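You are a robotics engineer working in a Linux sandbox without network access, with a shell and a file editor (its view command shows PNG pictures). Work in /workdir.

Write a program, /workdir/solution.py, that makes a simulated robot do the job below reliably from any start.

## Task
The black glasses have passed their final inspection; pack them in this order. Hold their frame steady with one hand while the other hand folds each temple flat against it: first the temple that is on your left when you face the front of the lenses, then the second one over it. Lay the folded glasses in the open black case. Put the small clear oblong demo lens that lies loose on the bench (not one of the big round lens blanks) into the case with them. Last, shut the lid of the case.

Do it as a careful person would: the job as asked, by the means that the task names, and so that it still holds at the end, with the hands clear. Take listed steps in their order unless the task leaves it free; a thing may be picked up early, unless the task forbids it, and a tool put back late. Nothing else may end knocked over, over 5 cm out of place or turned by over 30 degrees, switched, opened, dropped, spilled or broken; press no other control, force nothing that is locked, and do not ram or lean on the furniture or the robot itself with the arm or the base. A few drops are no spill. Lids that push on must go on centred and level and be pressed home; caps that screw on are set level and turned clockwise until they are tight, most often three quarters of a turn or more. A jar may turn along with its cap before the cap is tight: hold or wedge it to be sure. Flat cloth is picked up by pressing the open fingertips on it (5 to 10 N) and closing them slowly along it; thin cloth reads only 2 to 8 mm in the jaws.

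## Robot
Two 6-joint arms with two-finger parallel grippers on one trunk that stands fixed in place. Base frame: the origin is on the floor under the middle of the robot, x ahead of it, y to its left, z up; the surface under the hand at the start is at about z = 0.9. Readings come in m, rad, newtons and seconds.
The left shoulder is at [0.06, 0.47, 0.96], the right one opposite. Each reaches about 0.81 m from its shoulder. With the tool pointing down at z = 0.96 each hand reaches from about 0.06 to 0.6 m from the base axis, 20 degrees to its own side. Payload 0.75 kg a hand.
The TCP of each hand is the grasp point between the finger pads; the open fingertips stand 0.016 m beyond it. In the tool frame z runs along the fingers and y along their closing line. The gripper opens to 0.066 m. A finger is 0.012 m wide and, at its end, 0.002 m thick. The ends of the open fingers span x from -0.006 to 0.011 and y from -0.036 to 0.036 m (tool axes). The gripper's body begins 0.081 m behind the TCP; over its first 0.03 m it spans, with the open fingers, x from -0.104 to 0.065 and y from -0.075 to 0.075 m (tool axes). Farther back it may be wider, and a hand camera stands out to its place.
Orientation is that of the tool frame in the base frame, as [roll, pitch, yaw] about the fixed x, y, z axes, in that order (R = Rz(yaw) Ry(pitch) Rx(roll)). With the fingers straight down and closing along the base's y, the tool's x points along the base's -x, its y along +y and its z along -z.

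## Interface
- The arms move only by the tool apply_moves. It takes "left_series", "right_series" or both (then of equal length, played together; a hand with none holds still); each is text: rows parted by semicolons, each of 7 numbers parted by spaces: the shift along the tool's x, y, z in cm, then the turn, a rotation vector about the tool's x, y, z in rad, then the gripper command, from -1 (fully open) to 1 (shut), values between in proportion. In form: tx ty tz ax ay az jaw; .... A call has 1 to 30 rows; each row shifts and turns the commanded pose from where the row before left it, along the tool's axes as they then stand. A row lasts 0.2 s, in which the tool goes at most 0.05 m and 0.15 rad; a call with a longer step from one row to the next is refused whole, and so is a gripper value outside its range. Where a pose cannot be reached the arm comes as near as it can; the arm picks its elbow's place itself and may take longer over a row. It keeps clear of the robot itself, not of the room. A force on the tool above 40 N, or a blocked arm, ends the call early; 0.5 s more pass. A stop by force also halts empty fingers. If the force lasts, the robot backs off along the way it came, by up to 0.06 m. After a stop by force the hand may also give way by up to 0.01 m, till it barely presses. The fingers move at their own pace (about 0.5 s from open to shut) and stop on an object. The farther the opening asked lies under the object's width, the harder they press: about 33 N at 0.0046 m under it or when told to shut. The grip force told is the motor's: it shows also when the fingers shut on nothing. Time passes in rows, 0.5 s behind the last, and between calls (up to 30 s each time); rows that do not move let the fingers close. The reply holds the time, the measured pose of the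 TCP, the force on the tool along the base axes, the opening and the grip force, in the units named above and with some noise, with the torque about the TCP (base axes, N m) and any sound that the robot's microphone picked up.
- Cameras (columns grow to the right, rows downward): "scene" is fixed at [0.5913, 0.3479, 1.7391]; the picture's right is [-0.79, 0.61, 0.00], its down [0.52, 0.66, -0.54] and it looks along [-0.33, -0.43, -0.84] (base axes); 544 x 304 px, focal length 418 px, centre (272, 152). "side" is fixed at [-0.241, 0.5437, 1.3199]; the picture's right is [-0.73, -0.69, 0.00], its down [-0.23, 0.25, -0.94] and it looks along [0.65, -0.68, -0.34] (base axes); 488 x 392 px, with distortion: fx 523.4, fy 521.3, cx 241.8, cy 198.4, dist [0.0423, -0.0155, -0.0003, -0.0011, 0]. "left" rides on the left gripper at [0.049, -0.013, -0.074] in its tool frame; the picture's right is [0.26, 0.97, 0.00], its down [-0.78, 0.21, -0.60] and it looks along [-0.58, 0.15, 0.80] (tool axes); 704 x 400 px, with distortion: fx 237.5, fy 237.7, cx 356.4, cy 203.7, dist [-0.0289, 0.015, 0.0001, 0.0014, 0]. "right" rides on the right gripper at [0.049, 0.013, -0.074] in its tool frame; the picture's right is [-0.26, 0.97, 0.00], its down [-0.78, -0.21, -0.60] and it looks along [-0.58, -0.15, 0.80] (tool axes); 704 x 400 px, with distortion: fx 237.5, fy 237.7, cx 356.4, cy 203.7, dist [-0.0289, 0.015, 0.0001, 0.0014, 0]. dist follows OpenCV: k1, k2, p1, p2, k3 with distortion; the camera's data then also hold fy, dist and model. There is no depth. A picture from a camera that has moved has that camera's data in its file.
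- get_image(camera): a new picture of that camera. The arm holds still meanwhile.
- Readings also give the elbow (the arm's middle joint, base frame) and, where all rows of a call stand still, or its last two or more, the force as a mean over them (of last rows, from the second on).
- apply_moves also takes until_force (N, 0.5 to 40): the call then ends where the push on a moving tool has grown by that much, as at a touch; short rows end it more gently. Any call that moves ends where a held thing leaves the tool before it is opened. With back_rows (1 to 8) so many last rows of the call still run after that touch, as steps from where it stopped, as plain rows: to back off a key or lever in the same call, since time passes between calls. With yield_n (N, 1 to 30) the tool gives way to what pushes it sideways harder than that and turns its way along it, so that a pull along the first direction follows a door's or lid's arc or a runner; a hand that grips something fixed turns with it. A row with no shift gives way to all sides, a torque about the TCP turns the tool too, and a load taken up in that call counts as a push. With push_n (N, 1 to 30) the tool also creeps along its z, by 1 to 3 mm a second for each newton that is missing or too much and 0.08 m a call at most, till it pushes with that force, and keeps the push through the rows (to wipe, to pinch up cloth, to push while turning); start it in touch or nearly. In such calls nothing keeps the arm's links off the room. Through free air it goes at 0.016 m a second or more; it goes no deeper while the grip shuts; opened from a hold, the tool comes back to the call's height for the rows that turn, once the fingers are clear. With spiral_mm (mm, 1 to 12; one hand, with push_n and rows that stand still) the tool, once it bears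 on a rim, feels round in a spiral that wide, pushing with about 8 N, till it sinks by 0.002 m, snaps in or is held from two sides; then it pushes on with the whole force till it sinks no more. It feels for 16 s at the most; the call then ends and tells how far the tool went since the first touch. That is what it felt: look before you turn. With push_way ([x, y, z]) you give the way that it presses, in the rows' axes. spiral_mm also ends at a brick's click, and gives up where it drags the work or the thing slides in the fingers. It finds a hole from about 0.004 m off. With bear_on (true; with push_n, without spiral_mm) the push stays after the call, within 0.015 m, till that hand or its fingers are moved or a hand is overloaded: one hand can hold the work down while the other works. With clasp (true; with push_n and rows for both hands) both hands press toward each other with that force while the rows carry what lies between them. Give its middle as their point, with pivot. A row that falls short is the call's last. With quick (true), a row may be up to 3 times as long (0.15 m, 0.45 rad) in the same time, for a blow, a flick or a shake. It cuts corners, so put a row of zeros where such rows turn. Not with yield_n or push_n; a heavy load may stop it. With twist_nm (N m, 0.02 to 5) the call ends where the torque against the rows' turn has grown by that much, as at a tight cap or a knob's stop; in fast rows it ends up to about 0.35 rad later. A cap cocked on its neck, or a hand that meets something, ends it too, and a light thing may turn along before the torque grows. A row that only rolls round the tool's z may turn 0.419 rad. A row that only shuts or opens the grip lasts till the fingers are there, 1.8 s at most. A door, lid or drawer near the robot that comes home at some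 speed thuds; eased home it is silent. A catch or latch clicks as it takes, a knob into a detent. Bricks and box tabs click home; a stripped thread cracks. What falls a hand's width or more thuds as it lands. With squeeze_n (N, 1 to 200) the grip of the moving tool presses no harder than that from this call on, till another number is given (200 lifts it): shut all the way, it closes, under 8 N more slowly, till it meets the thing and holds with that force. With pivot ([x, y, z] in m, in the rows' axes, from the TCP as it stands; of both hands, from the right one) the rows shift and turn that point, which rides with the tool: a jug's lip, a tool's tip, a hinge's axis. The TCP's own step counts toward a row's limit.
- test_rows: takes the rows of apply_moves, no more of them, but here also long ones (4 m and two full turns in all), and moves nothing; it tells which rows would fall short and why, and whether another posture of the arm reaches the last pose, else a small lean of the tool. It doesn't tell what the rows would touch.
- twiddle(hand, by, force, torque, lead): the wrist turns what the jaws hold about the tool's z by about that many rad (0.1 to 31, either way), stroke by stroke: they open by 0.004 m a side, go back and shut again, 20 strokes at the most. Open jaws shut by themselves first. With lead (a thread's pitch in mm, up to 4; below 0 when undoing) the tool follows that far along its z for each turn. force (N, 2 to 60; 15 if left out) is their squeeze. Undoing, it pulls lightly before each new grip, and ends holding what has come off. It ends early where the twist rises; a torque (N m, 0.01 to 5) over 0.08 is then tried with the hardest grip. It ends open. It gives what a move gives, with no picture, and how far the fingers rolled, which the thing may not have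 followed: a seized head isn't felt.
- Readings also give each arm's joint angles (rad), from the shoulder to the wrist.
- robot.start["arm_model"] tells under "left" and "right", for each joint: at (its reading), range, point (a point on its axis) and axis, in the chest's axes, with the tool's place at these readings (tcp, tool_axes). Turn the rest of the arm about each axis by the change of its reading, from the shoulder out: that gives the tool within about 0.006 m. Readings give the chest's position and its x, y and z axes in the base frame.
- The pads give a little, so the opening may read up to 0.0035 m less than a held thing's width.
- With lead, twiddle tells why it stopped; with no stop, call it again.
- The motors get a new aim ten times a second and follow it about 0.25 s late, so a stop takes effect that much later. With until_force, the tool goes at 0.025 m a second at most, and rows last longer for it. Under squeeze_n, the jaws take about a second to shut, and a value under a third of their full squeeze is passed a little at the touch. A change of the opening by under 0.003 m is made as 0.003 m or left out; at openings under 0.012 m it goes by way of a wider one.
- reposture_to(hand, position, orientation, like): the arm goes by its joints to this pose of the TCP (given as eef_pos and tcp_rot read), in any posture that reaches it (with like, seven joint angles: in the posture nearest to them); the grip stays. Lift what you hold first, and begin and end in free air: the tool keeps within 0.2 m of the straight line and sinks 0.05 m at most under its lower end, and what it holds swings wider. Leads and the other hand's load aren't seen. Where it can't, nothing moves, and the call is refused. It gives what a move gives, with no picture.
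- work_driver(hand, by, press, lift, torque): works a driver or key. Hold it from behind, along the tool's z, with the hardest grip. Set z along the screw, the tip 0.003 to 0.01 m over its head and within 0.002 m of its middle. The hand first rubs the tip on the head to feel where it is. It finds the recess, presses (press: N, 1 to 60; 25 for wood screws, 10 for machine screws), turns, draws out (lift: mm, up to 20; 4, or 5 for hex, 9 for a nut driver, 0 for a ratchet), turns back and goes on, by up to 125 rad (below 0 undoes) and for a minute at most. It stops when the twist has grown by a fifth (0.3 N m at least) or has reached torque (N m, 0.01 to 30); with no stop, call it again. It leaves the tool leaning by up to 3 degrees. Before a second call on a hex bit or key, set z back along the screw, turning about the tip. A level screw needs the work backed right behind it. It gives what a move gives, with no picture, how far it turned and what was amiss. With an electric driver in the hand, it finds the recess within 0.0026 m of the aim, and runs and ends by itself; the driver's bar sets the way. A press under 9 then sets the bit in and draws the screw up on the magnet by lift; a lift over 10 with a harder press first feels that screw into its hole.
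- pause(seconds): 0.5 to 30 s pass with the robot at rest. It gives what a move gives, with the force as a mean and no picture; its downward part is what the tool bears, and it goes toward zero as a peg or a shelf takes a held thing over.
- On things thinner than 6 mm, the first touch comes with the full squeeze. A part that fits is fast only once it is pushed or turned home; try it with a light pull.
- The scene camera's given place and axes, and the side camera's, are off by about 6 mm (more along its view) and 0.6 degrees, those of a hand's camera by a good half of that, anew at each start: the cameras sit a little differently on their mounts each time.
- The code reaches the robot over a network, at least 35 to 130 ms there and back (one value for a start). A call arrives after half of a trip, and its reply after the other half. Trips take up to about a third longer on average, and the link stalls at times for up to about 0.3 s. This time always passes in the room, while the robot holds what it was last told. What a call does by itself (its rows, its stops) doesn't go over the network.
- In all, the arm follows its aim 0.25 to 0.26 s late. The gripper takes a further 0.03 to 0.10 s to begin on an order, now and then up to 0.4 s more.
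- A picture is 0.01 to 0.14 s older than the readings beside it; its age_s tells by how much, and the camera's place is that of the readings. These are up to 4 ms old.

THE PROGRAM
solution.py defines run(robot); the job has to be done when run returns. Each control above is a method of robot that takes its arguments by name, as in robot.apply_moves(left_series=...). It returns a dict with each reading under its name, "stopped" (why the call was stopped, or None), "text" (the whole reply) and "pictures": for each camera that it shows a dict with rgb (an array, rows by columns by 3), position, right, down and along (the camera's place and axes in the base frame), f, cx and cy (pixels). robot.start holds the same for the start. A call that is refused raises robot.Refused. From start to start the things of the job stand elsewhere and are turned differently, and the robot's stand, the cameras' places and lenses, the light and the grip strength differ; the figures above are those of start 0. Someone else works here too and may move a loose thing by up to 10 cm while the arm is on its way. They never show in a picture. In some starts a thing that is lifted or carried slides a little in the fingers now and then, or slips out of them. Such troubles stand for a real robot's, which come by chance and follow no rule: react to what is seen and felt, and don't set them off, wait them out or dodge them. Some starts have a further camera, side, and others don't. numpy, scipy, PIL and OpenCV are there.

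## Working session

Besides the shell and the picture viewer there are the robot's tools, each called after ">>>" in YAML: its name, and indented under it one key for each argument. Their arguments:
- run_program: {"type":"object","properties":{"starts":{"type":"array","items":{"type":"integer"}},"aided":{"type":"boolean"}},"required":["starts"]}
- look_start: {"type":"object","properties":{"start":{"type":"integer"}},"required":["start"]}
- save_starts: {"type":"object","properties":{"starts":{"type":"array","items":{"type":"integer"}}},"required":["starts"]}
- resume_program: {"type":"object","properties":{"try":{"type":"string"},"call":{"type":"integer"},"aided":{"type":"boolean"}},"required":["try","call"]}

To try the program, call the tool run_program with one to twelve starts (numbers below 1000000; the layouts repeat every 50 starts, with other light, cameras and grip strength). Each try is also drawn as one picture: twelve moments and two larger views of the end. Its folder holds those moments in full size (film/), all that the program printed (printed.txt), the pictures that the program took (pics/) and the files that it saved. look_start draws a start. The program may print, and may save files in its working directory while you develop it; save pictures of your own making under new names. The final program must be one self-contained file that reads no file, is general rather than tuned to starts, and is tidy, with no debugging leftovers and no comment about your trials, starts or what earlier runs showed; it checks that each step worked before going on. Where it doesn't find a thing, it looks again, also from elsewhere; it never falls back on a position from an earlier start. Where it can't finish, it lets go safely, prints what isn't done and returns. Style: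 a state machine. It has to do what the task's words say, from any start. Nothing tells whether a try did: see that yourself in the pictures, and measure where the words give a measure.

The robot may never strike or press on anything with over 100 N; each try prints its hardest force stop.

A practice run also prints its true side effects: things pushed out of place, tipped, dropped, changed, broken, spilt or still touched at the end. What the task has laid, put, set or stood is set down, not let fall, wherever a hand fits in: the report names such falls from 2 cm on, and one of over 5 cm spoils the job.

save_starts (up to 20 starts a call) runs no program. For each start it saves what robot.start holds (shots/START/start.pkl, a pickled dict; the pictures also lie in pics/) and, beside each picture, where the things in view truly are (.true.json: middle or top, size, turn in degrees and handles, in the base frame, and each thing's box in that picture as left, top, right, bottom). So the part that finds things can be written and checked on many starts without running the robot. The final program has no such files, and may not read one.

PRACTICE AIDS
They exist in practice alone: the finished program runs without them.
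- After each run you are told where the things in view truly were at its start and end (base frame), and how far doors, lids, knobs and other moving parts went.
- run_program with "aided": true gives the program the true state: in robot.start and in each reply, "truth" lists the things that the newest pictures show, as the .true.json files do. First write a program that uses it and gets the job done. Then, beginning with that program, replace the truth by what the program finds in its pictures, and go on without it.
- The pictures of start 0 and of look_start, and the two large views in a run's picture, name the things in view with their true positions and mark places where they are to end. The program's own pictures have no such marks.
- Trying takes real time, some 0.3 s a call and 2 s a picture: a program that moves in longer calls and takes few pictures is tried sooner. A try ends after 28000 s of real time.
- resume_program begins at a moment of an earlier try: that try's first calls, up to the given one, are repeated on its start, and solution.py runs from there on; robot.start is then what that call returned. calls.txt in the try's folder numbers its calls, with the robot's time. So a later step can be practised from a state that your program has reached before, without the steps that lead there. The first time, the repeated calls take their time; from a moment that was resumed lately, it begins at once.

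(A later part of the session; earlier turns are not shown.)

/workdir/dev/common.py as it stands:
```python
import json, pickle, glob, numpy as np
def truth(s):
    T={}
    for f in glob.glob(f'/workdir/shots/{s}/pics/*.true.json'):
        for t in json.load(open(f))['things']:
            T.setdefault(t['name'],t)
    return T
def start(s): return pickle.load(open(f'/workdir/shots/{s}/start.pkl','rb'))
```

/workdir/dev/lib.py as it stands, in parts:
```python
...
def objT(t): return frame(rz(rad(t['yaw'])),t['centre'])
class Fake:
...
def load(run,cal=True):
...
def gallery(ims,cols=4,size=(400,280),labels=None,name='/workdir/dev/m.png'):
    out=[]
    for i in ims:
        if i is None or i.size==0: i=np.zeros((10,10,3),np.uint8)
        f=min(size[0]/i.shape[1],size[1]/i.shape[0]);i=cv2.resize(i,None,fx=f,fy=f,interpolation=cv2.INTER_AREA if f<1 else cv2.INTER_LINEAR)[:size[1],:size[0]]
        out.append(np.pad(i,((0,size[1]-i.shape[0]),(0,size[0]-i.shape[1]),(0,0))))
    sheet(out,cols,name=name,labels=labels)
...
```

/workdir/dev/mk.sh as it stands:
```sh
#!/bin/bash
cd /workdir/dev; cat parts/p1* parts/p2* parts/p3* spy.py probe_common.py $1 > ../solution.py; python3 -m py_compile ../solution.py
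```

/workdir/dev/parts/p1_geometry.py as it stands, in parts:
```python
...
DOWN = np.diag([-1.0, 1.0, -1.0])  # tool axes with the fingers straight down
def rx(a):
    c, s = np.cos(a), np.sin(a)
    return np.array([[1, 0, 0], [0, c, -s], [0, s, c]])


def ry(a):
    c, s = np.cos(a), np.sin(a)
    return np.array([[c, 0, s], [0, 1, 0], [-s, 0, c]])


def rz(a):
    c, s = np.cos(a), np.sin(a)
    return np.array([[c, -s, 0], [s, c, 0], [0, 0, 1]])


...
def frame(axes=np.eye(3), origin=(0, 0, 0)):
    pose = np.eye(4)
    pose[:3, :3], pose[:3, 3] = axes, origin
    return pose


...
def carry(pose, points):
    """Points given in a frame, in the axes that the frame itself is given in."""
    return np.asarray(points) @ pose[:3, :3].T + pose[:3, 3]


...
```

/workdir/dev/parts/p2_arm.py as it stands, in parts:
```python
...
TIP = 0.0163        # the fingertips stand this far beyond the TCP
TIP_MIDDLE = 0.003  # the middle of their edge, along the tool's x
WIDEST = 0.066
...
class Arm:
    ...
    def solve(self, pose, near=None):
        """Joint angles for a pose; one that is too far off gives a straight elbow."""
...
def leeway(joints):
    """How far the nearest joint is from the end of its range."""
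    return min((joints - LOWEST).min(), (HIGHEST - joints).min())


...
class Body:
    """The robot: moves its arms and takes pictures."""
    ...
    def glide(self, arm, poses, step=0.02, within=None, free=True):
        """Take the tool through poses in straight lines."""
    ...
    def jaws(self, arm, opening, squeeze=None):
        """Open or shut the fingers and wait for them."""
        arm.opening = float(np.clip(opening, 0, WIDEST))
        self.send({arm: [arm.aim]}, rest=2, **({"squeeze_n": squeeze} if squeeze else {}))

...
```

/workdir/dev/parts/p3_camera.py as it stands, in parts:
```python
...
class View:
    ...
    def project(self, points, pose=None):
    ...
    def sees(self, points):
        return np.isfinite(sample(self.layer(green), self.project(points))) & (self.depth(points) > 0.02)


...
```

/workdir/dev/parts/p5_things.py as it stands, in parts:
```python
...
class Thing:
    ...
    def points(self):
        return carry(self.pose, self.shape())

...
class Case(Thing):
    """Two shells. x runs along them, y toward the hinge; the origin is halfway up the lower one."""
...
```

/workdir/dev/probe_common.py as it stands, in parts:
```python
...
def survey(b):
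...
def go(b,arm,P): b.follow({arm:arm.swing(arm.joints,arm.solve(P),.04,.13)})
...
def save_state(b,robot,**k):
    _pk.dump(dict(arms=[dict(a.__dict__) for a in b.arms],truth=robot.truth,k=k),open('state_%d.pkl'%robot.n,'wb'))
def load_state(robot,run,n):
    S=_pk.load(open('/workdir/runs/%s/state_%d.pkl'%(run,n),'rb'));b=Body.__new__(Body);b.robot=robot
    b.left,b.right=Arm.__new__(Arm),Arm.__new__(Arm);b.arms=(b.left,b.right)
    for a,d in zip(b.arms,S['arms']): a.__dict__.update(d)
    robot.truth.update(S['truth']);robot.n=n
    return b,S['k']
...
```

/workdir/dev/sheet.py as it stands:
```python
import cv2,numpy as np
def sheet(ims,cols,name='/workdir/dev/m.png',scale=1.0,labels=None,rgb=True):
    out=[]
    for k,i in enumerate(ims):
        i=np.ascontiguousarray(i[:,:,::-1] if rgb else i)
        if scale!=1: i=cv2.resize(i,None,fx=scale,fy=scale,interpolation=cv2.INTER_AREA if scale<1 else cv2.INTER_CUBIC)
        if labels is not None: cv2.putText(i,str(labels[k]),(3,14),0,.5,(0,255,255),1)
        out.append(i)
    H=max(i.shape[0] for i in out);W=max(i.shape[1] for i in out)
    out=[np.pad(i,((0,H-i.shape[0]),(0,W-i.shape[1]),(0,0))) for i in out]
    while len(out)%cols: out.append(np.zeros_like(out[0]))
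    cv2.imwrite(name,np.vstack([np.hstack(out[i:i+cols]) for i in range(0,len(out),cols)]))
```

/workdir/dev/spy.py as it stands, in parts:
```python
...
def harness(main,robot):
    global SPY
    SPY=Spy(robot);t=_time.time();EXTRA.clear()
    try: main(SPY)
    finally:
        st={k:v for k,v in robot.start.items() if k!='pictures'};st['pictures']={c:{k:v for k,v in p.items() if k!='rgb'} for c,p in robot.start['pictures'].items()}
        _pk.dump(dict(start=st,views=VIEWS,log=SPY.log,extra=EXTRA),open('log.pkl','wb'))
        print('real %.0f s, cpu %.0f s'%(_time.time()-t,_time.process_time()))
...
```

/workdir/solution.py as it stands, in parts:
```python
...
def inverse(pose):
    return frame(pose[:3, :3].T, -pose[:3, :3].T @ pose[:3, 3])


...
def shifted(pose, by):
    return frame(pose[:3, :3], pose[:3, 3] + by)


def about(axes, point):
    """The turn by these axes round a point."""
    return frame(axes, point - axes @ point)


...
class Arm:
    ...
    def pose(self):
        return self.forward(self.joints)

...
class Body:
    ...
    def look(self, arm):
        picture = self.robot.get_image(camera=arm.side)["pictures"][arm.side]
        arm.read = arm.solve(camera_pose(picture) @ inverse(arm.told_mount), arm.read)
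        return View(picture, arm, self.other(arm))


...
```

View /workdir/runs/008_start0/film.png

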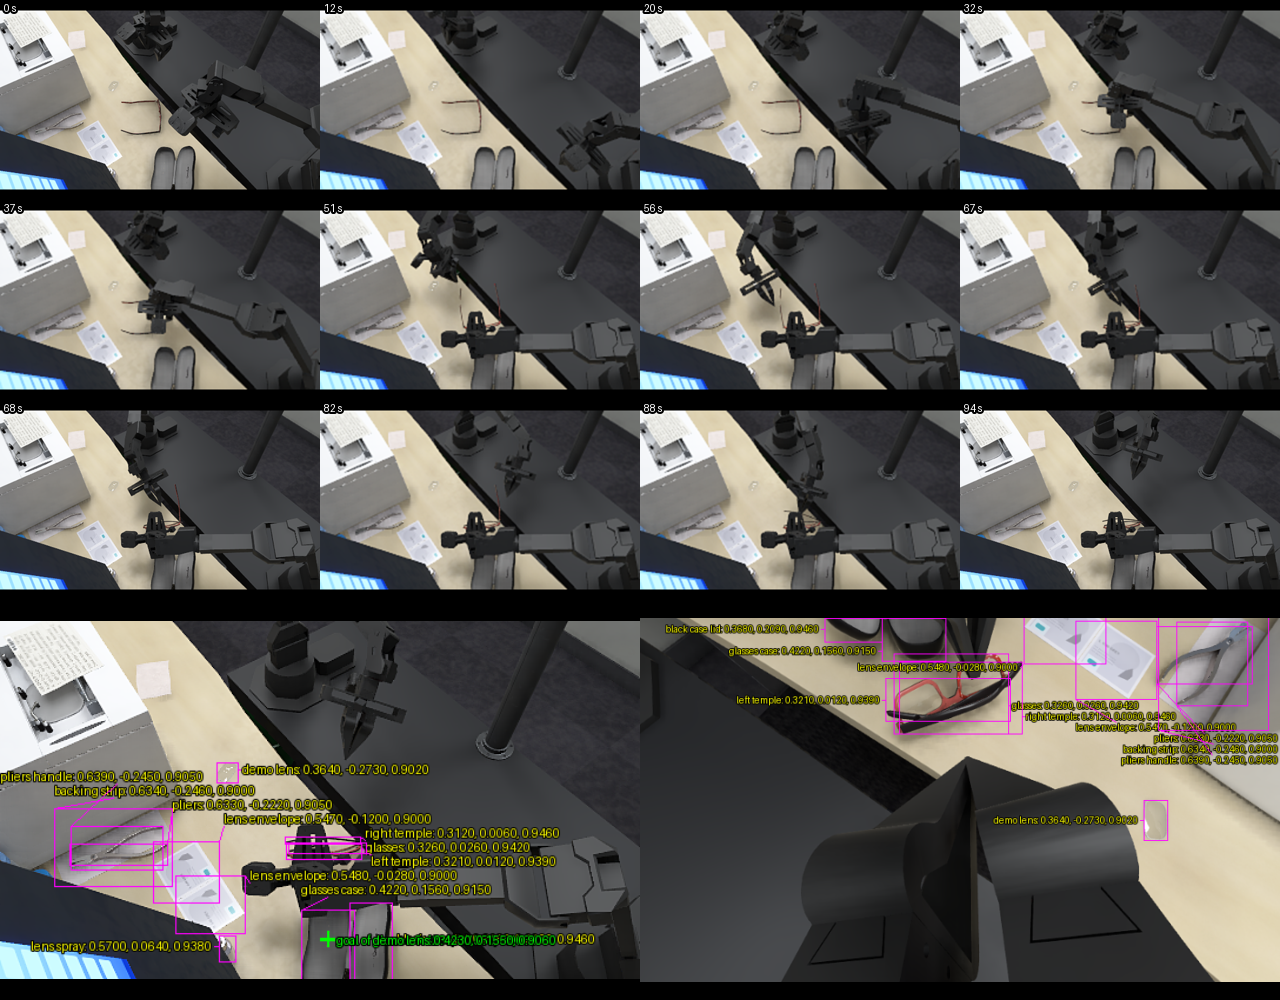

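```bash
cd /workdir/runs; cut -c1-230 008_start0/printed.txt; cut -c1-230 009_start0/printed.txt | head -14; head -30 008_start0/calls.txt | cut -c1-200
```

```text
station call 46 G [0.326, 0.027, 0.945] 153.0 39 temples 0.1 0.1 lid 138.0 case [0.422, 0.156, 0.915] 0 lens [0.364, -0.273, 0.902] 0 w 0.0071 0.0 33.0
every row is in reach
pre -1 call 55 G [0.327, 0.027, 0.944] 153.0 39 temples 0.1 0.1 lid 138.0 case [0.422, 0.156, 0.915] 0 lens [0.364, -0.273, 0.902] 0 w 0.0071 0.0 33.4
swept -1 30 call 58 G [0.327, 0.027, 0.944] 153.0 39 temples 31.8 0.0 lid 138.0 case [0.422, 0.156, 0.915] 0 lens [0.364, -0.273, 0.902] 0 w 0.0071 0.0 33.3
swept -1 60 call 61 G [0.327, 0.027, 0.944] 153.0 39 temples 59.4 0.0 lid 138.0 case [0.422, 0.156, 0.915] 0 lens [0.364, -0.273, 0.902] 0 w 0.0071 0.0 32.8
swept -1 75 call 64 G [0.327, 0.027, 0.944] 153.0 39 temples 73.3 0.0 lid 138.0 case [0.422, 0.156, 0.915] 0 lens [0.364, -0.273, 0.902] 0 w 0.0071 0.0 32.7
swept -1 85 call 67 G [0.327, 0.027, 0.944] 153.0 39 temples 82.9 0.0 lid 138.0 case [0.422, 0.156, 0.915] 0 lens [0.364, -0.273, 0.902] 0 w 0.0071 0.0 33.0
swept -1 92 call 70 G [0.327, 0.027, 0.944] 153.0 39 temples 88.9 0.0 lid 138.0 case [0.422, 0.156, 0.915] 0 lens [0.364, -0.273, 0.902] 0 w 0.0071 0.0 33.0
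after -1 call 74 G [0.327, 0.027, 0.944] 153.0 39 temples 89.0 0.0 lid 138.0 case [0.422, 0.156, 0.915] 0 lens [0.364, -0.273, 0.902] 0 w 0.0071 0.0 32.8
every row is in reach
pre 1 call 83 G [0.327, 0.027, 0.943] 153.0 39 temples 89.0 -0.0 lid 138.0 case [0.422, 0.156, 0.915] 0 lens [0.364, -0.273, 0.902] 0 w 0.0071 0.0 33.4
swept 1 30 call 86 G [0.327, 0.027, 0.943] 153.0 39 temples 89.0 24.4 lid 138.0 case [0.422, 0.156, 0.915] 0 lens [0.364, -0.273, 0.902] 0 w 0.0071 0.0 32.5
swept 1 60 call 89 G [0.327, 0.027, 0.943] 153.0 39 temples 89.0 54.6 lid 138.0 case [0.422, 0.156, 0.915] 0 lens [0.364, -0.273, 0.902] 0 w 0.0071 0.0 33.6
swept 1 75 call 92 G [0.327, 0.027, 0.942] 153.0 39 temples 89.0 63.4 lid 138.0 case [0.422, 0.156, 0.915] 0 lens [0.364, -0.273, 0.902] 0 w 0.0071 0.0 33.3
swept 1 85 call 95 G [0.327, 0.027, 0.942] 153.0 38 temples 89.0 73.9 lid 138.0 case [0.422, 0.156, 0.915] 0 lens [0.364, -0.273, 0.902] 0 w 0.0071 0.0 33.0
swept 1 92 call 98 G [0.327, 0.027, 0.942] 153.0 38 temples 89.0 81.7 lid 138.0 case [0.422, 0.156, 0.915] 0 lens [0.364, -0.273, 0.902] 0 w 0.0071 0.0 33.2
after 1 call 102 G [0.326, 0.026, 0.942] 152.0 38 temples 89.0 78.8 lid 138.0 case [0.422, 0.156, 0.915] 0 lens [0.364, -0.273, 0.902] 0 w 0.0071 0.0 33.0
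real 79 s, cpu 1 s
80 call 106 G [0.327, 0.026, 0.942] 153.0 38 temples 89.0 78.9 lid 138.0 case [0.422, 0.156, 0.915] 0 lens [0.364, -0.273, 0.902] 0 w 0.0071 0.0 32.8
92 call 109 G [0.33, 0.029, 0.94] 153.0 38 temples 89.0 85.2 lid 138.0 case [0.422, 0.156, 0.915] 0 lens [0.364, -0.273, 0.902] 0 w 0.0071 0.0 33.0
100 call 112 G [0.336, 0.036, 0.936] 152.0 36 temples 89.0 85.3 lid 138.0 case [0.422, 0.156, 0.915] 0 lens [0.364, -0.273, 0.902] 0 w 0.0071 0.0 33.6
108 call 115 G [0.342, 0.042, 0.931] 150.0 33 temples 89.0 85.3 lid 138.0 case [0.422, 0.156, 0.915] 0 lens [0.364, -0.273, 0.902] 0 w 0.0073 0.0 33.2
after call 118 G [0.327, 0.028, 0.937] 152.0 37 temples 89.0 85.2 lid 138.0 case [0.422, 0.156, 0.915] 0 lens [0.364, -0.273, 0.902] 0 w 0.0071 0.0 33.0
[np.float64(0.642512653979757), np.float64(0.7363495123984731)]
over case call 128 G [0.415, 0.164, 0.965] -137.0 3 temples 89.0 85.2 lid 138.0 case [0.422, 0.156, 0.915] 0 lens [0.364, -0.273, 0.902] 0 w 0.0071 0.0 33.4
in case call 131 G [0.416, 0.164, 0.93] -138.0 3 temples 89.0 85.2 lid 138.0 case [0.422, 0.156, 0.915] 0 lens [0.364, -0.273, 0.902] 0 w 0.0071 0.0 33.0
down call 134 G [0.416, 0.163, 0.922] -137.0 1 temples 89.0 85.2 lid 138.0 case [0.422, 0.156, 0.915] 0 lens [0.364, -0.273, 0.902] 0 w 0.0071 0.0 32.7
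[ 0.0014 -0.0009  0.0002]
released call 137 G [0.416, 0.164, 0.921] -137.0 0 temples 89.0 85.2 lid 138.0 case [0.422, 0.156, 0.915] 0 lens [0.364, -0.273, 0.902] 0 w 0.0181 0.0 0.0
up call 141 G [0.416, 0.164, 0.921] -137.0 0 temples 89.0 85.2 lid 138.0 case [0.422, 0.156, 0.915] 0 lens [0.364, -0.273, 0.902] 0 w 0.0659 0.0 0.0
real 48 s, cpu 1 s
Traceback (most recent call last):
1 2.6 s apply_moves
2 2.6 s get_image
3 2.7 s get_image
4 4.8 s apply_moves
5 4.9 s get_image
6 4.9 s get_image
7 7.3 s apply_moves
8 7.3 s get_image
9 7.4 s get_image
10 9.2 s apply_moves
11 9.2 s get_image
12 9.3 s get_image
13 12.2 s apply_moves
14 12.3 s get_image
15 12.3 s get_image
16 14.7 s apply_moves
17 14.7 s get_image
18 14.8 s get_image
19 16.8 s apply_moves
20 16.8 s get_image
21 16.9 s get_image
22 20.0 s apply_moves
23 20.1 s get_image
24 20.1 s get_image
25 26.5 s apply_moves
26 26.5 s get_image
27 27.9 s apply_moves
28 28.8 s apply_moves
29 29.8 s apply_moves
30 30.7 s apply_moves
```

```bash
cd /workdir/dev; cat > t_lidreach.py <<'E'
from lib import *
b=Body(Fake(start(0)));L=b.left
for s in range(40):
    T=truth(s);C=objT(T['glasses case']);C[2,3]=.915
    best=None
    def ok(lean,side):
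        return max(min(leeway(L.solve(C@frame(ax,np.array([0,.038+y,.015+z])-ax@[0,0,TIP]))) for y,z in((.085,.025),(.06,.05),(.03,.065))) for ax in [rx(-rad(lean))@ry(rad(side))@rz(rad(yw))@DOWN for yw in(0,90,180,270)])>0
    out=[max([l for l in range(-40,50,5) if max(ok(l,sd),ok(l,-sd))],default=-99) for sd in(0,20,40)]
    p=carry(C,[0,.108,0]);print(s,'%.3f'%norm(p[:2]-L.shoulder[:2]),p.round(3)[:2],out,end=' | ' if s%2==0 else '\n')
E
python3 t_lidreach.py; cat ../runs/011_start0/calls.txt | sed -n '190,200p'
```

```text
0 0.371 [0.344 0.231] [40, 45, 45] | 1 0.454 [0.402 0.171] [45, 45, 45]
2 0.408 [0.373 0.207] [40, 45, 45] | 3 0.314 [0.277 0.243] [45, 45, 45]
4 0.550 [0.5  0.14] [-5, 15, 35] | 5 0.556 [0.46  0.084] [-5, 0, 10]
6 0.396 [0.275 0.138] [45, 45, 45] | 7 0.583 [0.459 0.044] [-15, 0, 15]
8 0.452 [0.368 0.14 ] [40, 45, 45] | 9 0.318 [0.33  0.302] [45, 45, 45]
10 0.536 [0.32  0.001] [35, 45, 45] | 11 0.466 [0.522 0.414] [45, 45, 45]
12 0.459 [0.308 0.083] [45, 45, 45] | 13 0.561 [0.515 0.142] [-5, 0, 0]
14 0.310 [0.279 0.25 ] [45, 45, 45] | 15 0.616 [0.617 0.206] [-20, -15, -5]
16 0.565 [0.603 0.314] [-10, 10, 40] | 17 0.409 [0.371 0.205] [45, 45, 45]
18 0.422 [0.41  0.235] [40, 45, 45] | 19 0.475 [0.498 0.287] [45, 45, 45]
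20 0.601 [0.491 0.052] [-25, 5, 45] | 21 0.437 [0.485 0.368] [45, 45, 45]
22 0.563 [0.441 0.055] [-5, 5, 15] | 23 0.564 [0.491 0.107] [-5, -5, 0]
24 0.422 [0.422 0.253] [45, 45, 45] | 25 0.473 [0.392 0.133] [45, 45, 45]
26 0.612 [0.495 0.04 ] [-20, -15, -15] | 27 0.505 [0.52  0.263] [45, 45, 45]
28 0.406 [0.41  0.266] [45, 45, 45] | 29 0.378 [0.335 0.21 ] [45, 45, 45]
30 0.529 [0.459 0.123] [0, 5, 5] | 31 0.329 [0.209 0.177] [45, 45, 45]
32 0.586 [0.58 0.2 ] [-30, 30, 45] | 33 0.607 [0.538 0.096] [-20, -5, 15]
34 0.387 [0.323 0.187] [45, 45, 45] | 35 0.317 [0.362 0.373] [45, 45, 45]
36 0.589 [0.624 0.301] [-20, 15, 45] | 37 0.496 [0.405 0.115] [15, 35, 45]
38 0.659 [0.589 0.077] [-40, -25, -10] | 39 0.491 [0.529 0.326] [40, 45, 45]
190 169.5 s get_image
191 169.6 s get_image
192 171.6 s apply_moves
193 171.6 s get_image
194 171.7 s get_image
195 173.8 s apply_moves
196 173.9 s get_image
197 175.8 s apply_moves
198 175.9 s get_image
199 175.9 s get_image
200 177.1 s apply_moves
```

```bash
cd /workdir/dev; cat > probe6.py <<'E'
def rep(robot,tag):
    robot.get_image(camera='side');T=robot.truth
    print(tag,'lid',T['black case lid']['now'],'case',T['glasses case']['centre'],T['glasses case']['yaw'],T['glasses case']['tilt'])
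def main(robot):
    b,k=load_state(robot,'011_start0',194);L,R=b.arms
    W=.034
    def at(back,up,lean,C):
        best=[]
        for yaw,s in((0,1),(180,-1)):
            ax=rx(rad(lean))@rz(rad(yaw))@DOWN
            best.append(C@frame(ax,np.array([0,.038+back,.015+up])-ax@[TIP_MIDDLE,s*W/2,TIP]))
        return best[0]
    def corner(a): 
        p=rx(-rad(a))@np.array([0,-.071,.024]);return p[1],p[2]
    L.opening=W;b.jaws(L,W,squeeze=200)
    for lean in(0,20):
        C=objT(robot.truth['glasses case']);a0=robot.truth['black case lid']['now']
        d=np.array([np.sin(rad(lean)),-np.cos(rad(lean))])
        P=lambda a,ov,off=0:at(*(np.array(corner(a))+ov*d+[off,0]),lean,C)
        print('leeway',leeway(L.solve(P(138,.02))))
        go(b,L,P(138,-.05,.006));b.glide(L,[P(138,.022,.006)],step=.01,within=.002);rep(robot,'lean %d ready'%lean)
        for a,ov in((136,.022),(130,.019),(122,.016),(112,.013),(100,.012)):
            b.glide(L,[P(a,ov)],step=.005,free=False);rep(robot,'  to %d'%a)
        b.glide(L,[P(115,.012),P(138,.012,.006)],step=.005);rep(robot,'  back')
        b.glide(L,[P(138,-.07,.006)],step=.01);rep(robot,'  up')
        if robot.truth['black case lid']['now']<130: break
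def run(robot): harness(main,robot)
E
./mk.sh probe6.py
```

```text
(no output)
```

>>> resume_program:
  try: "011_start0"
  call: 194
  aided: true

```text
start 0: the program ran to its end; ended at 214 s after 41 calls; force stops 0; side effects: case tipped; case was pushed out of place; picture: runs/012_start0/film.png
truly, at the start (base frame, m): glasses middle [0.298, -0.034, 0.918], turned -123.0 degrees; left temple middle [0.396, -0.014, 0.907], turned to 0.0 degrees (shut 0.0, open 89.0); right temple middle [0.32, -0.131, 0.907], turned to 0.0 degrees (shut 0.0, open 89.0); black glasses case top [0.423, 0.155, 0.903], turned 46.0 degrees; demo lens middle [0.364, -0.273, 0.902], turned -154.0 degrees; glasses case middle [0.422, 0.156, 0.915], turned 46.0 degrees; black case lid middle [0.368, 0.209, 0.946], turned to 138.0 degrees (shut 0.0, open 138.0); spray button middle [0.57, 0.064, 0.982], slid to -0.0 (shut 0.0, open 0.005); lens spray middle [0.57, 0.064, 0.938], turned -90.0 degrees; lens envelope middle [0.547, -0.12, 0.9], turned -92.0 degrees; lens envelope middle [0.548, -0.028, 0.9], turned -92.0 degrees; lid middle [0.656, 0.0, 1.037], turned -82.0 degrees; precision screwdriver middle [0.609, 0.022, 0.904], turned -29.0 degrees; rinse bottle middle [0.656, 0.0, 0.97], turned -82.0 degrees
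truly, at the end (base frame, m): glasses middle [0.41, 0.17, 0.923], turned -135.0 degrees; left temple middle [0.423, 0.16, 0.923], turned to 89.0 degrees (shut 0.0, open 89.0); right temple middle [0.422, 0.155, 0.926], turned to 85.2 degrees (shut 0.0, open 89.0); black glasses case top [0.43, 0.147, 0.924], turned 45.0 degrees; demo lens middle [0.41, 0.164, 0.922], turned -135.0 degrees; glasses case middle [0.424, 0.154, 0.932], turned 45.0 degrees; black case lid middle [0.369, 0.208, 0.905], turned to 138.0 degrees (shut 0.0, open 138.0); spray button middle [0.57, 0.064, 0.982], slid to -0.0 (shut 0.0, open 0.005); lens spray middle [0.57, 0.064, 0.938], turned -90.0 degrees; lens envelope middle [0.548, -0.028, 0.9], turned -92.0 degrees; precision screwdriver middle [0.609, 0.022, 0.904], turned -29.0 degrees; used lens block middle [0.656, 0.056, 0.904], turned -90.0 degrees; rinse bottle middle [0.656, 0.0, 0.97], turned -82.0 degrees; lens envelope middle [0.547, -0.12, 0.9], turned -92.0 degrees; order card middle [0.541, -0.517, 1.148], turned -89.0 degrees; backing strip middle [0.634, -0.246, 0.9], turned -94.0 degrees
truly, parts that move: left temple turns from 0 (shut) to 89 (open) degrees: 0 at the start, 0 to 89 on the way, 89 at the end; right temple turns from 0 (shut) to 89 (open) degrees: 0 at the start, 0 to 85.2 on the way, 85.2 at the end; black case lid turns from 0 (shut) to 138 (open) degrees: 138 at the start, 114.3 to 138 on the way, 138 at the end; spray button slides from 0 (shut) to 5 (open) mm: -0 at the start, -0 to -0 on the way, -0 at the end
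leeway 0.8398573910767548
lean 0 ready lid 138.0 case [0.421, 0.157, 0.917] 45.0 3
  to 136 lid 138.0 case [0.421, 0.156, 0.915] 45.0 0
  to 130 lid 135.5 case [0.423, 0.155, 0.915] 45.0 0
  to 122 lid 130.6 case [0.426, 0.152, 0.915] 46.0 0
  to 112 lid 121.6 case [0.428, 0.15, 0.915] 46.0 0
  to 100 lid 114.3 case [0.433, 0.146, 0.915] 46.0 0
  back lid 138.0 case [0.431, 0.147, 0.918] 46.0 6
  up lid 138.0 case [0.432, 0.146, 0.915] 45.0 0
leeway 0.4177898912727189
lean 20 ready lid 138.0 case [0.424, 0.154, 0.932] 45.0 42
  to 136 lid 138.0 case [0.424, 0.154, 0.932] 45.0 42
  to 130 lid 138.0 case [0.424, 0.154, 0.932] 45.0 42
  to 122 lid 138.0 case [0.424, 0.154, 0.932] 45.0 42
  to 112 lid 138.0 case [0.424, 0.154, 0.932] 45.0 42
  to 100 lid 138.0 case [0.424, 0.154, 0.932] 45.0 42
  back lid 138.0 case [0.424, 0.154, 0.932] 45.0 42
  up lid 138.0 case [0.424, 0.154, 0.932] 45.0 42
real 46 s, cpu 1 s
```

```bash
cd /workdir/dev; cat > probe6.py <<'E'
def main(robot):
    b,k=load_state(robot,'011_start0',194);L,R=b.arms
    def state():
        robot.get_image(camera='side');T=robot.truth;return objT(T['glasses case']),T['black case lid']['now'],T['glasses case']['tilt']
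    def corner(a): return (rx(-rad(a))@np.array([0,-.071,.024]))[1:]
    b.jaws(L,WIDEST,squeeze=200)
    for lean,W,rate1,rate2 in((0,.066,0,3),(0,.066,-3,4),(-20,.066,0,3),(15,.055,-2,3)):
        C,a,_=state();C0=C;L.opening=W
        d=np.array([np.sin(rad(lean)),-np.cos(rad(lean))]);ax=rx(rad(lean))@DOWN
        def P(a,ov,off=0):
            y,z=corner(a)+ov*d+[off,0]
            return frame(C[:3,:3],[*C[:2,3],.915])@frame(ax,np.array([0,.038+y,.015+z])-ax@[TIP_MIDDLE,W/2,TIP])
        ov=.012-rate1*.002
        go(b,L,P(138,-.06,.008));b.glide(L,[P(138,ov,.008)],step=.01,within=.002);b.glide(L,[P(138,ov)],step=.004,free=False);out=[]
        for n in range(9):
            C,a,t=state();out.append('%.0f/%.0f%s'%(a,norm((C-C0)[:2,3])*1e3,'t%d'%t if t else ''))
            if a<88 or t>20: break
            ov+=.001*(rate1 if a>120 else rate2);ov=np.clip(ov,.008,.03)
            b.glide(L,[P(a-10,ov)],step=.004,free=False)
        print('lean',lean,rate1,rate2,' '.join(out))
        if t>20: return
        b.glide(L,[P(x,.01) for x in np.arange(a,139,6)]+[P(138,.01,.008)],step=.005);b.glide(L,[P(138,-.07,.008)],step=.01)
def run(robot): harness(main,robot)
E
./mk.sh probe6.py
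```

```text
(no output)
```

>>> resume_program:
  try: "011_start0"
  call: 194
  aided: true

```text
start 0: the program crashed; ended at 257 s after 80 calls; force stops 0; side effects: case was pushed out of place; case lid is still touched; picture: runs/013_start0/film.png
truly, at the start (base frame, m): glasses middle [0.298, -0.034, 0.918], turned -123.0 degrees; left temple middle [0.396, -0.014, 0.907], turned to 0.0 degrees (shut 0.0, open 89.0); right temple middle [0.32, -0.131, 0.907], turned to 0.0 degrees (shut 0.0, open 89.0); black glasses case top [0.423, 0.155, 0.903], turned 46.0 degrees; demo lens middle [0.364, -0.273, 0.902], turned -154.0 degrees; glasses case middle [0.422, 0.156, 0.915], turned 46.0 degrees; black case lid middle [0.368, 0.209, 0.946], turned to 138.0 degrees (shut 0.0, open 138.0); spray button middle [0.57, 0.064, 0.982], slid to -0.0 (shut 0.0, open 0.005); lens spray middle [0.57, 0.064, 0.938], turned -90.0 degrees; lens envelope middle [0.547, -0.12, 0.9], turned -92.0 degrees; lens envelope middle [0.548, -0.028, 0.9], turned -92.0 degrees; lid middle [0.656, 0.0, 1.037], turned -82.0 degrees; precision screwdriver middle [0.609, 0.022, 0.904], turned -29.0 degrees; rinse bottle middle [0.656, 0.0, 0.97], turned -82.0 degrees
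truly, at the end (base frame, m): glasses middle [0.48, 0.104, 0.921], turned -139.0 degrees; left temple middle [0.488, 0.097, 0.91], turned to 89.0 degrees (shut 0.0, open 89.0); right temple middle [0.488, 0.091, 0.91], turned to 85.2 degrees (shut 0.0, open 89.0); black glasses case top [0.491, 0.09, 0.903], turned 41.0 degrees; demo lens middle [0.497, 0.077, 0.91], turned -136.0 degrees; glasses case middle [0.49, 0.091, 0.915], turned 41.0 degrees; black case lid middle [0.444, 0.144, 0.955], turned to 123.3 degrees (shut 0.0, open 138.0); spray button middle [0.57, 0.064, 0.982], slid to -0.0 (shut 0.0, open 0.005); lens spray middle [0.57, 0.064, 0.938], turned -90.0 degrees; lens envelope middle [0.548, -0.028, 0.9], turned -92.0 degrees; precision screwdriver middle [0.609, 0.022, 0.904], turned -29.0 degrees; used lens block middle [0.656, 0.056, 0.904], turned -90.0 degrees; rinse bottle middle [0.656, 0.0, 0.97], turned -82.0 degrees; lid middle [0.656, 0.0, 1.037], turned -82.0 degrees; lens envelope middle [0.547, -0.12, 0.9], turned -92.0 degrees; handbook middle [0.798, 0.059, 1.056], turned -92.0 degrees
truly, parts that move: left temple turns from 0 (shut) to 89 (open) degrees: 0 at the start, 0 to 89 on the way, 89 at the end; right temple turns from 0 (shut) to 89 (open) degrees: 0 at the start, 0 to 85.2 on the way, 85.2 at the end; black case lid turns from 0 (shut) to 138 (open) degrees: 138 at the start, 81.5 to 138 on the way, 123.3 at the end; spray button slides from 0 (shut) to 5 (open) mm: -0 at the start, -0 to -0 on the way, -0 at the end
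lean 0 0 3 138/0 135/4 132/7 129/12 127/19 126/26 126/35 127/43 127/52
lean 0 -3 4 128/0 122/2 117/5 116/13 115/21 114/27 114/33 113/40 112/47
lean -20 0 3 110/0 98/1 82/2
real 115 s, cpu 1 s
Traceback (most recent call last):
  File "solution.py", line 617, in run
    def run(robot): harness(main,robot)
                    ~~~~~~~^^^^^^^^^^^^
  File "solution.py", line 551, in harness
    try: main(SPY)
         ~~~~^^^^^
  File "solution.py", line 613, in main
    b.glide(L,[P(a-10,ov)],step=.004,free=False)
    ~~~~~~~^^^^^^^^^^^^^^^^^^^^^^^^^^^^^^^^^^^^^
  File "solution.py", line 327, in glide
    raise Setback(f"the {arm.side} arm cannot go that way")
<run_path>.Setback: the left arm cannot go that way
```

```bash
cd /workdir/dev; python3 - <<'E'
from lib import *
Lg,b,V=load('007_start0')
C=Case(objT(truth(0)['glasses case']),[rad(138)])
ims=[]
for v in V[:16]:
    px=v.project(C.points())
    if v.sees(C.points()).mean()>.75:
        lo=np.maximum(px.min(0)-10,0).astype(int);hi=(px.max(0)+10).astype(int);im=v.rgb[lo[1]:hi[1],lo[0]:hi[0]]
        ims.append((255*(im/255)**.55).astype(np.uint8))
for f in sorted(glob.glob('/workdir/runs/013_start0/pics/*side.png'))[-14::5]:
    im=cv2.imread(f)[...,::-1];ims.append((255*(im/255)**.55).astype(np.uint8))
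print(len(ims));gallery(ims[:9],cols=3,size=(500,340))
E
```

```text
6
```

View /workdir/dev/m.png

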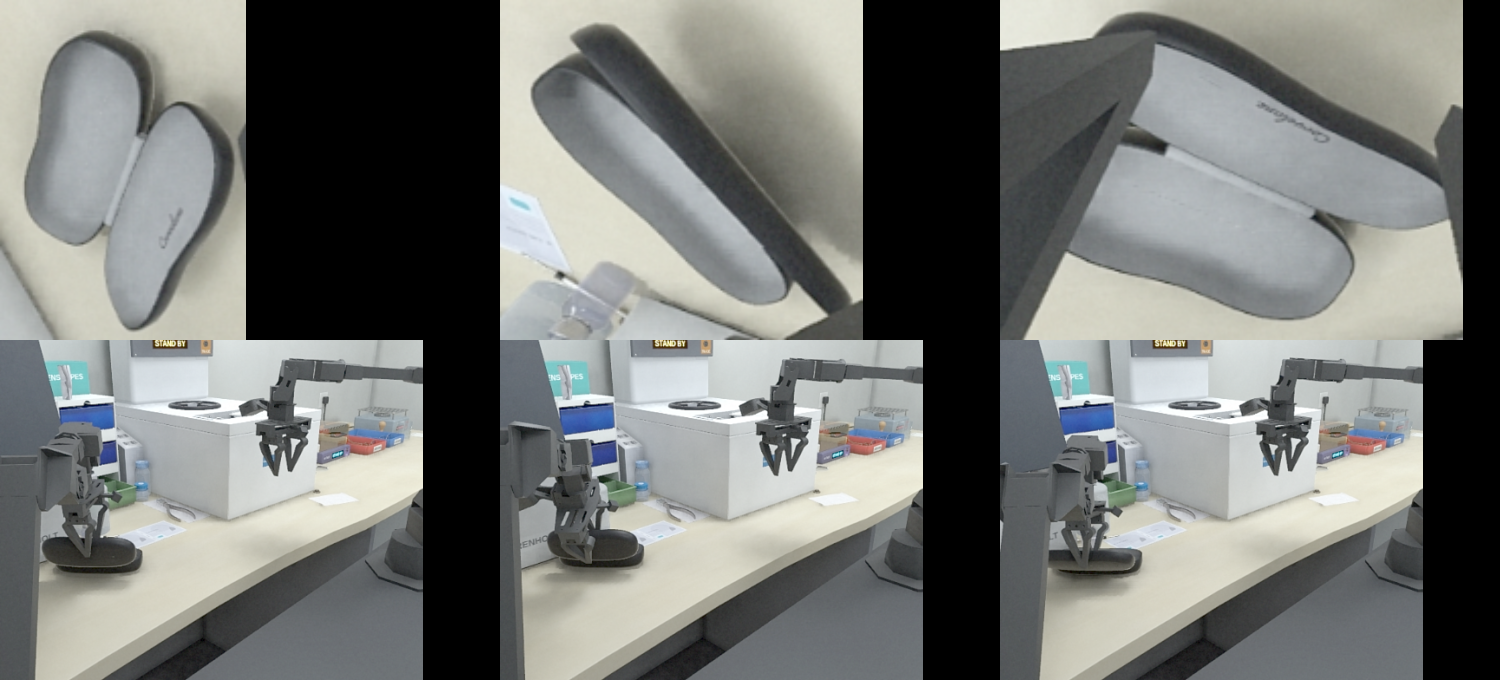

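```bash
cd /workdir/dev; cat > mk.sh <<'E'
#!/bin/bash
cd /workdir/dev; cat parts/p[1-5]* spy.py probe_common.py $1 > ../solution.py; python3 -m py_compile ../solution.py
E
sed -i 's/    for a in b.arms: print(np.degrees(a.zero).*/    return views/' probe_common.py
cat > probe6.py <<'E'
def main(robot):
    b=Body(robot);L,R=b.arms;V=survey(b);save_state(b,robot)
    C0=objT(robot.truth['glasses case'])
    case=Case(C0,[rad(138)]).fit(V,Case.RESTING)
    def state(tag):
        robot.get_image(camera='scene');robot.get_image(camera='left');T=robot.truth;C=objT(T['glasses case'])
        print(tag,'lid',T['black case lid']['now'],(inverse(C0)@C)[:3,3].round(3)*1e3,T['glasses case']['yaw'],'tilt',T['glasses case']['tilt'],'w',L.width)
    def refit():
        nonlocal case
        case=case.fit([b.look(L)],Case.RESTING);print('   fit',(inverse(C0)@case.pose)[:3,3].round(4)*1e3,np.degrees(case.angles).round(1),round(case.support,2))
    def lid(a): return case.pose@about(rx(-rad(a)),Case.HINGE)
    def tool(ax,p): return frame(ax,np.array(p)-ax@[TIP_MIDDLE,0,TIP])
    opts={'end':[tool(rx(rad(138+l))@rz(rad(y))@DOWN,[s*.083,.038-.033,.015+.012]) for s in(-1,1) for y in(90,-90) for l in(0,10,20,30)],
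          'top':[tool(ry(rad(sd))@rx(rad(180))@rz(rad(y))@DOWN,[0,.038-.070,.015+.013]) for y in(0,180) for sd in(0,)]}
    for name,O in opts.items():
        sc=[min(leeway(L.solve(p)) for p in(lid(138)@H,lid(110)@H,lid(138)@H@frame(origin=[0,0,-.04]))) for H in O];print(name,np.round(sc,2))
        if max(sc)<0: continue
        H=O[int(np.argmax(np.minimum(sc,.15)))];back=lambda d:H@frame(origin=[0,0,-d])
        L.opening=.03;go(b,L,shifted(lid(138)@back(.04),[0,0,0]) if leeway(L.solve(lid(138)@back(.08)))<0 else lid(138)@back(.08));refit()
        b.glide(L,[lid(138)@back(.03)],within=.002);refit();b.glide(L,[lid(138)@H],step=.008,within=.002);state(name+' in')
        b.jaws(L,0,squeeze=15);b.jaws(L,0);state('pinched')
        for a in(124,110): b.glide(L,[lid(a+7)@H,lid(a)@H],step=.006,free=False);state('to %d'%a)
        b.jaws(L,.02,squeeze=200);state('open');b.jaws(L,0,squeeze=15);b.jaws(L,0)
        b.glide(L,[lid(a)@H for a in(117,124,131,137)],step=.006,free=False);b.jaws(L,.02,squeeze=200);b.glide(L,[lid(137)@back(.04)],step=.01);state('out')
def run(robot): harness(main,robot)
E
./mk.sh probe6.py
```

```text
(no output)
```

>>> run_program:
  starts: [0,26,7]
  aided: true

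```text
start 0: the program ran to its end; ended at 50 s after 51 calls; force stops 0; side effects: case tipped; case was pushed out of place; picture: runs/014_start0/film.png
truly, at the start (base frame, m): glasses middle [0.298, -0.034, 0.918], turned -123.0 degrees; left temple middle [0.396, -0.014, 0.907], turned to 0.0 degrees (shut 0.0, open 89.0); right temple middle [0.32, -0.131, 0.907], turned to 0.0 degrees (shut 0.0, open 89.0); black glasses case top [0.423, 0.155, 0.903], turned 46.0 degrees; demo lens middle [0.364, -0.273, 0.902], turned -154.0 degrees; glasses case middle [0.422, 0.156, 0.915], turned 46.0 degrees; black case lid middle [0.368, 0.209, 0.946], turned to 138.0 degrees (shut 0.0, open 138.0); spray button middle [0.57, 0.064, 0.982], slid to -0.0 (shut 0.0, open 0.005); lens spray middle [0.57, 0.064, 0.938], turned -90.0 degrees; lens envelope middle [0.547, -0.12, 0.9], turned -92.0 degrees; lens envelope middle [0.548, -0.028, 0.9], turned -92.0 degrees; lid middle [0.656, 0.0, 1.037], turned -82.0 degrees; precision screwdriver middle [0.609, 0.022, 0.904], turned -29.0 degrees; rinse bottle middle [0.656, 0.0, 0.97], turned -82.0 degrees
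truly, at the end (base frame, m): glasses middle [0.298, -0.034, 0.918], turned -123.0 degrees; left temple middle [0.396, -0.014, 0.907], turned to 0.0 degrees (shut 0.0, open 89.0); right temple middle [0.32, -0.131, 0.907], turned to 0.0 degrees (shut 0.0, open 89.0); black glasses case top [0.423, 0.166, 0.924], turned 53.0 degrees; demo lens middle [0.364, -0.273, 0.902], turned -154.0 degrees; glasses case middle [0.416, 0.171, 0.932], turned 53.0 degrees; black case lid middle [0.355, 0.218, 0.905], turned to 138.0 degrees (shut 0.0, open 138.0); spray button middle [0.57, 0.064, 0.982], slid to -0.0 (shut 0.0, open 0.005); lens spray middle [0.57, 0.064, 0.938], turned -90.0 degrees; lens envelope middle [0.548, -0.028, 0.9], turned -92.0 degrees; precision screwdriver middle [0.609, 0.022, 0.904], turned -29.0 degrees; lens envelope middle [0.547, -0.12, 0.9], turned -92.0 degrees; used lens block middle [0.656, 0.056, 0.904], turned -90.0 degrees; lid middle [0.656, 0.0, 1.037], turned -82.0 degrees; rinse bottle middle [0.656, 0.0, 0.97], turned -82.0 degrees; order card middle [0.541, -0.517, 1.148], turned -89.0 degrees
truly, parts that move: left temple turns from 0 (shut) to 89 (open) degrees: 0 at the start, 0 to 0 on the way, 0 at the end; right temple turns from 0 (shut) to 89 (open) degrees: 0 at the start, 0 to 0 on the way, 0 at the end; black case lid turns from 0 (shut) to 138 (open) degrees: 138 at the start, 111.9 to 138 on the way, 138 at the end; spray button slides from 0 (shut) to 5 (open) mm: -0 at the start, -0 to -0 on the way, -0 at the end; pliers handle turns from 0 (shut) to 30 (open) degrees: 0 at the start, 0 to 0 on the way, 0 at the end
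497
end [-0.1  -0.09 -0.33 -0.66  0.13 -0.1  -0.34 -0.65  0.02 -0.12 -0.38 -0.63  0.11 -0.13 -0.41 -0.62]
   fit [2.8 5.  3.3] [138.3] 0.77
   fit [2.6 5.5 3.6] [137.8] 0.75
end in lid 138.0 [0. 0. 1.] 46.0 tilt 2 w 0.03
pinched lid 138.0 [-6. -7.  2.] 40.0 tilt 4 w 0.0042
to 124 lid 127.4 [-6. -7.  2.] 40.0 tilt 2 w 0.0042
to 110 lid 111.9 [-5. -8.  4.] 41.0 tilt 4 w 0.0042
open lid 116.0 [-6. -8.  0.] 41.0 tilt 0 w 0.0202
out lid 138.0 [ 7. 15. 17.] 53.0 tilt 42 w 0.0195
top [-0.86 -0.86]
real 56 s, cpu 2 s

start 26: the program ran to its end; ended at 51 s after 52 calls; force stops 0; side effects: case tipped; case was pushed out of place; picture: runs/014_start26/film.png
truly, at the start (base frame, m): glasses middle [0.385, -0.068, 0.918], turned -91.0 degrees; left temple middle [0.457, 0.001, 0.907], turned to 0.0 degrees (shut 0.0, open 89.0); right temple middle [0.455, -0.139, 0.907], turned to 0.0 degrees (shut 0.0, open 89.0); black glasses case top [0.431, 0.128, 0.903], turned -144.0 degrees; demo lens middle [0.466, -0.188, 0.902], turned -22.0 degrees; glasses case middle [0.432, 0.127, 0.915], turned -144.0 degrees; black case lid middle [0.477, 0.066, 0.946], turned to 138.0 degrees (shut 0.0, open 138.0); spray button middle [0.62, 0.064, 0.982], slid to -0.0 (shut 0.0, open 0.005); lens envelope middle [0.597, -0.12, 0.9], turned -91.0 degrees; lens spray middle [0.62, 0.064, 0.938], turned -90.0 degrees; lens envelope middle [0.598, -0.028, 0.9], turned -92.0 degrees
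truly, at the end (base frame, m): glasses middle [0.385, -0.068, 0.918], turned -91.0 degrees; left temple middle [0.457, 0.001, 0.907], turned to 0.0 degrees (shut 0.0, open 89.0); right temple middle [0.455, -0.139, 0.907], turned to 0.0 degrees (shut 0.0, open 89.0); black glasses case top [0.43, 0.137, 0.925], turned -143.0 degrees; demo lens middle [0.466, -0.188, 0.902], turned -22.0 degrees; glasses case middle [0.435, 0.129, 0.933], turned -143.0 degrees; black case lid middle [0.482, 0.067, 0.91], turned to 124.4 degrees (shut 0.0, open 138.0); spray button middle [0.62, 0.064, 0.982], slid to -0.0 (shut 0.0, open 0.005); lens spray middle [0.62, 0.064, 0.938], turned -90.0 degrees; precision screwdriver middle [0.659, 0.022, 0.904], turned -29.0 degrees; lens envelope middle [0.598, -0.028, 0.9], turned -92.0 degrees; used lens block middle [0.706, 0.056, 0.904], turned -90.0 degrees; rinse bottle middle [0.706, 0.0, 0.97], turned -82.0 degrees; lid middle [0.706, 0.0, 1.037], turned -82.0 degrees; lens envelope middle [0.597, -0.12, 0.9], turned -91.0 degrees; handbook middle [0.848, 0.059, 1.056], turned -92.0 degrees
truly, parts that move: left temple turns from 0 (shut) to 89 (open) degrees: 0 at the start, 0 to 0 on the way, 0 at the end; right temple turns from 0 (shut) to 89 (open) degrees: 0 at the start, 0 to 0 on the way, 0 at the end; black case lid turns from 0 (shut) to 138 (open) degrees: 138 at the start, 108.3 to 138 on the way, 124.4 at the end; spray button slides from 0 (shut) to 5 (open) mm: -0 at the start, -0 to -0 on the way, -0 at the end; pliers handle turns from 0 (shut) to 30 (open) degrees: 0 at the start, 0 to 0 on the way, 0 at the end
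1514
end [-0.28 -0.28  0.17  0.06 -0.28 -0.02  0.15  0.06 -0.28  0.24 -0.05 -0.29 -0.28 -0.18 -0.17 -0.45]
   fit [-0.   1.8  0.8] [137.] 0.0
   fit [-2.8  3.6 -1.3] [137.4] 0.74
end in lid 138.0 [0. 0. 0.] -144.0 tilt 0 w 0.03
pinched lid 138.0 [1. 0. 0.] -144.0 tilt 1 w 0.0046
to 124 lid 128.2 [ 2. -2.  1.] -143.0 tilt 1 w 0.0043
to 110 lid 115.1 [ 5. -2.  0.] -142.0 tilt 0 w 0.0043
open lid 115.1 [ 5. -2.  0.] -142.0 tilt 0 w 0.0204
out lid 124.4 [-4.  0. 18.] -143.0 tilt 45 w 0.0194
top [-0.4  -0.36]
real 59 s, cpu 3 s

start 7: the program crashed; ended at 24 s after 25 calls; force stops 1, the hardest at 51 N; side effects: none; picture: runs/014_start7/film.png
truly, at the start (base frame, m): glasses middle [0.32, -0.087, 0.918], turned -46.0 degrees; left temple middle [0.322, 0.013, 0.907], turned to 0.0 degrees (shut 0.0, open 89.0); right temple middle [0.42, -0.088, 0.907], turned to 0.0 degrees (shut 0.0, open 89.0); black glasses case top [0.442, 0.153, 0.903], turned -171.0 degrees; demo lens middle [0.366, -0.296, 0.902], turned -163.0 degrees; glasses case middle [0.442, 0.151, 0.915], turned -171.0 degrees; black case lid middle [0.454, 0.077, 0.946], turned to 138.0 degrees (shut 0.0, open 138.0); spray button middle [0.57, 0.014, 0.982], slid to -0.0 (shut 0.0, open 0.005); lens envelope middle [0.548, -0.078, 0.9], turned -92.0 degrees; lens envelope middle [0.547, -0.17, 0.9], turned -91.0 degrees; lens spray middle [0.57, 0.014, 0.938], turned -90.0 degrees; lid middle [0.656, -0.05, 1.037], turned -82.0 degrees; precision screwdriver middle [0.609, -0.028, 0.904], turned -29.0 degrees; rinse bottle middle [0.656, -0.05, 0.97], turned -82.0 degrees
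truly, at the end (base frame, m): glasses middle [0.32, -0.087, 0.918], turned -46.0 degrees; left temple middle [0.322, 0.013, 0.907], turned to 0.0 degrees (shut 0.0, open 89.0); right temple middle [0.42, -0.088, 0.907], turned to 0.0 degrees (shut 0.0, open 89.0); black glasses case top [0.442, 0.153, 0.903], turned -171.0 degrees; demo lens middle [0.366, -0.296, 0.902], turned -163.0 degrees; glasses case middle [0.442, 0.151, 0.915], turned -171.0 degrees; black case lid middle [0.454, 0.077, 0.946], turned to 138.0 degrees (shut 0.0, open 138.0); spray button middle [0.57, 0.014, 0.982], slid to -0.0 (shut 0.0, open 0.005); lens spray middle [0.57, 0.014, 0.938], turned -90.0 degrees; precision screwdriver middle [0.609, -0.028, 0.904], turned -29.0 degrees; lid middle [0.656, -0.05, 1.037], turned -82.0 degrees; rinse bottle middle [0.656, -0.05, 0.97], turned -82.0 degrees; lens envelope middle [0.548, -0.078, 0.9], turned -92.0 degrees; hinge oil bottle middle [0.763, -0.023, 0.956], turned -90.0 degrees; handbook middle [0.798, 0.009, 1.056], turned -92.0 degrees; lens envelope middle [0.547, -0.17, 0.9], turned -91.0 degrees
truly, parts that move: left temple turns from 0 (shut) to 89 (open) degrees: 0 at the start, 0 to 0 on the way, 0 at the end; right temple turns from 0 (shut) to 89 (open) degrees: 0 at the start, 0 to 0 on the way, 0 at the end; black case lid turns from 0 (shut) to 138 (open) degrees: 138 at the start, 138 to 138 on the way, 138 at the end; spray button slides from 0 (shut) to 5 (open) mm: -0 at the start, -0 to -0 on the way, -0 at the end; pliers handle turns from 0 (shut) to 30 (open) degrees: 0 at the start, 0 to 0 on the way, 0 at the end
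571
end [-0.28 -0.28  0.16  0.46 -0.28 -0.28  0.22  0.48  0.47  0.41  0.31  0.32  0.31  0.37  0.31  0.33]
real 27 s, cpu 2 s
Traceback (most recent call last):
  File "solution.py", line 901, in run
    def run(robot): harness(main,robot)
                    ~~~~~~~^^^^^^^^^^^^
  File "solution.py", line 833, in harness
    try: main(SPY)
         ~~~~^^^^^
  File "solution.py", line 895, in main
    L.opening=.03;go(b,L,shifted(lid(138)@back(.04),[0,0,0]) if leeway(L.solve(lid(138)@back(.08)))<0 else lid(138)@back(.08));refit()
                  ~~^^^^^^^^^^^^^^^^^^^^^^^^^^^^^^^^^^^^^^^^^^^^^^^^^^^^^^^^^^^^^^^^^^^^^^^^^^^^^^^^^^^^^^^^^^^^^^^^^^^^^^^^^^
  File "solution.py", line 862, in go
    def go(b,arm,P): b.follow({arm:arm.swing(arm.joints,arm.solve(P),.04,.13)})
                     ~~~~~~~~^^^^^^^^^^^^^^^^^^^^^^^^^^^^^^^^^^^^^^^^^^^^^^^^^^
  File "solution.py", line 297, in follow
    self.send({arm: arm.aims_for(path) for arm, path in paths.items()}, rest)
    ~~~~~~~~~^^^^^^^^^^^^^^^^^^^^^^^^^^^^^^^^^^^^^^^^^^^^^^^^^^^^^^^^^^^^^^^^
  File "solution.py", line 293, in send
    raise Setback(f"the {arm.side} arm was held up: {reply['stopped']}")
<run_path>.Setback: the left arm was held up: stopped in row 10 (left hand): the force on the tool passed its limit at 51 N (the readings are from after the stop); the commanded pose is now the measured one
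```

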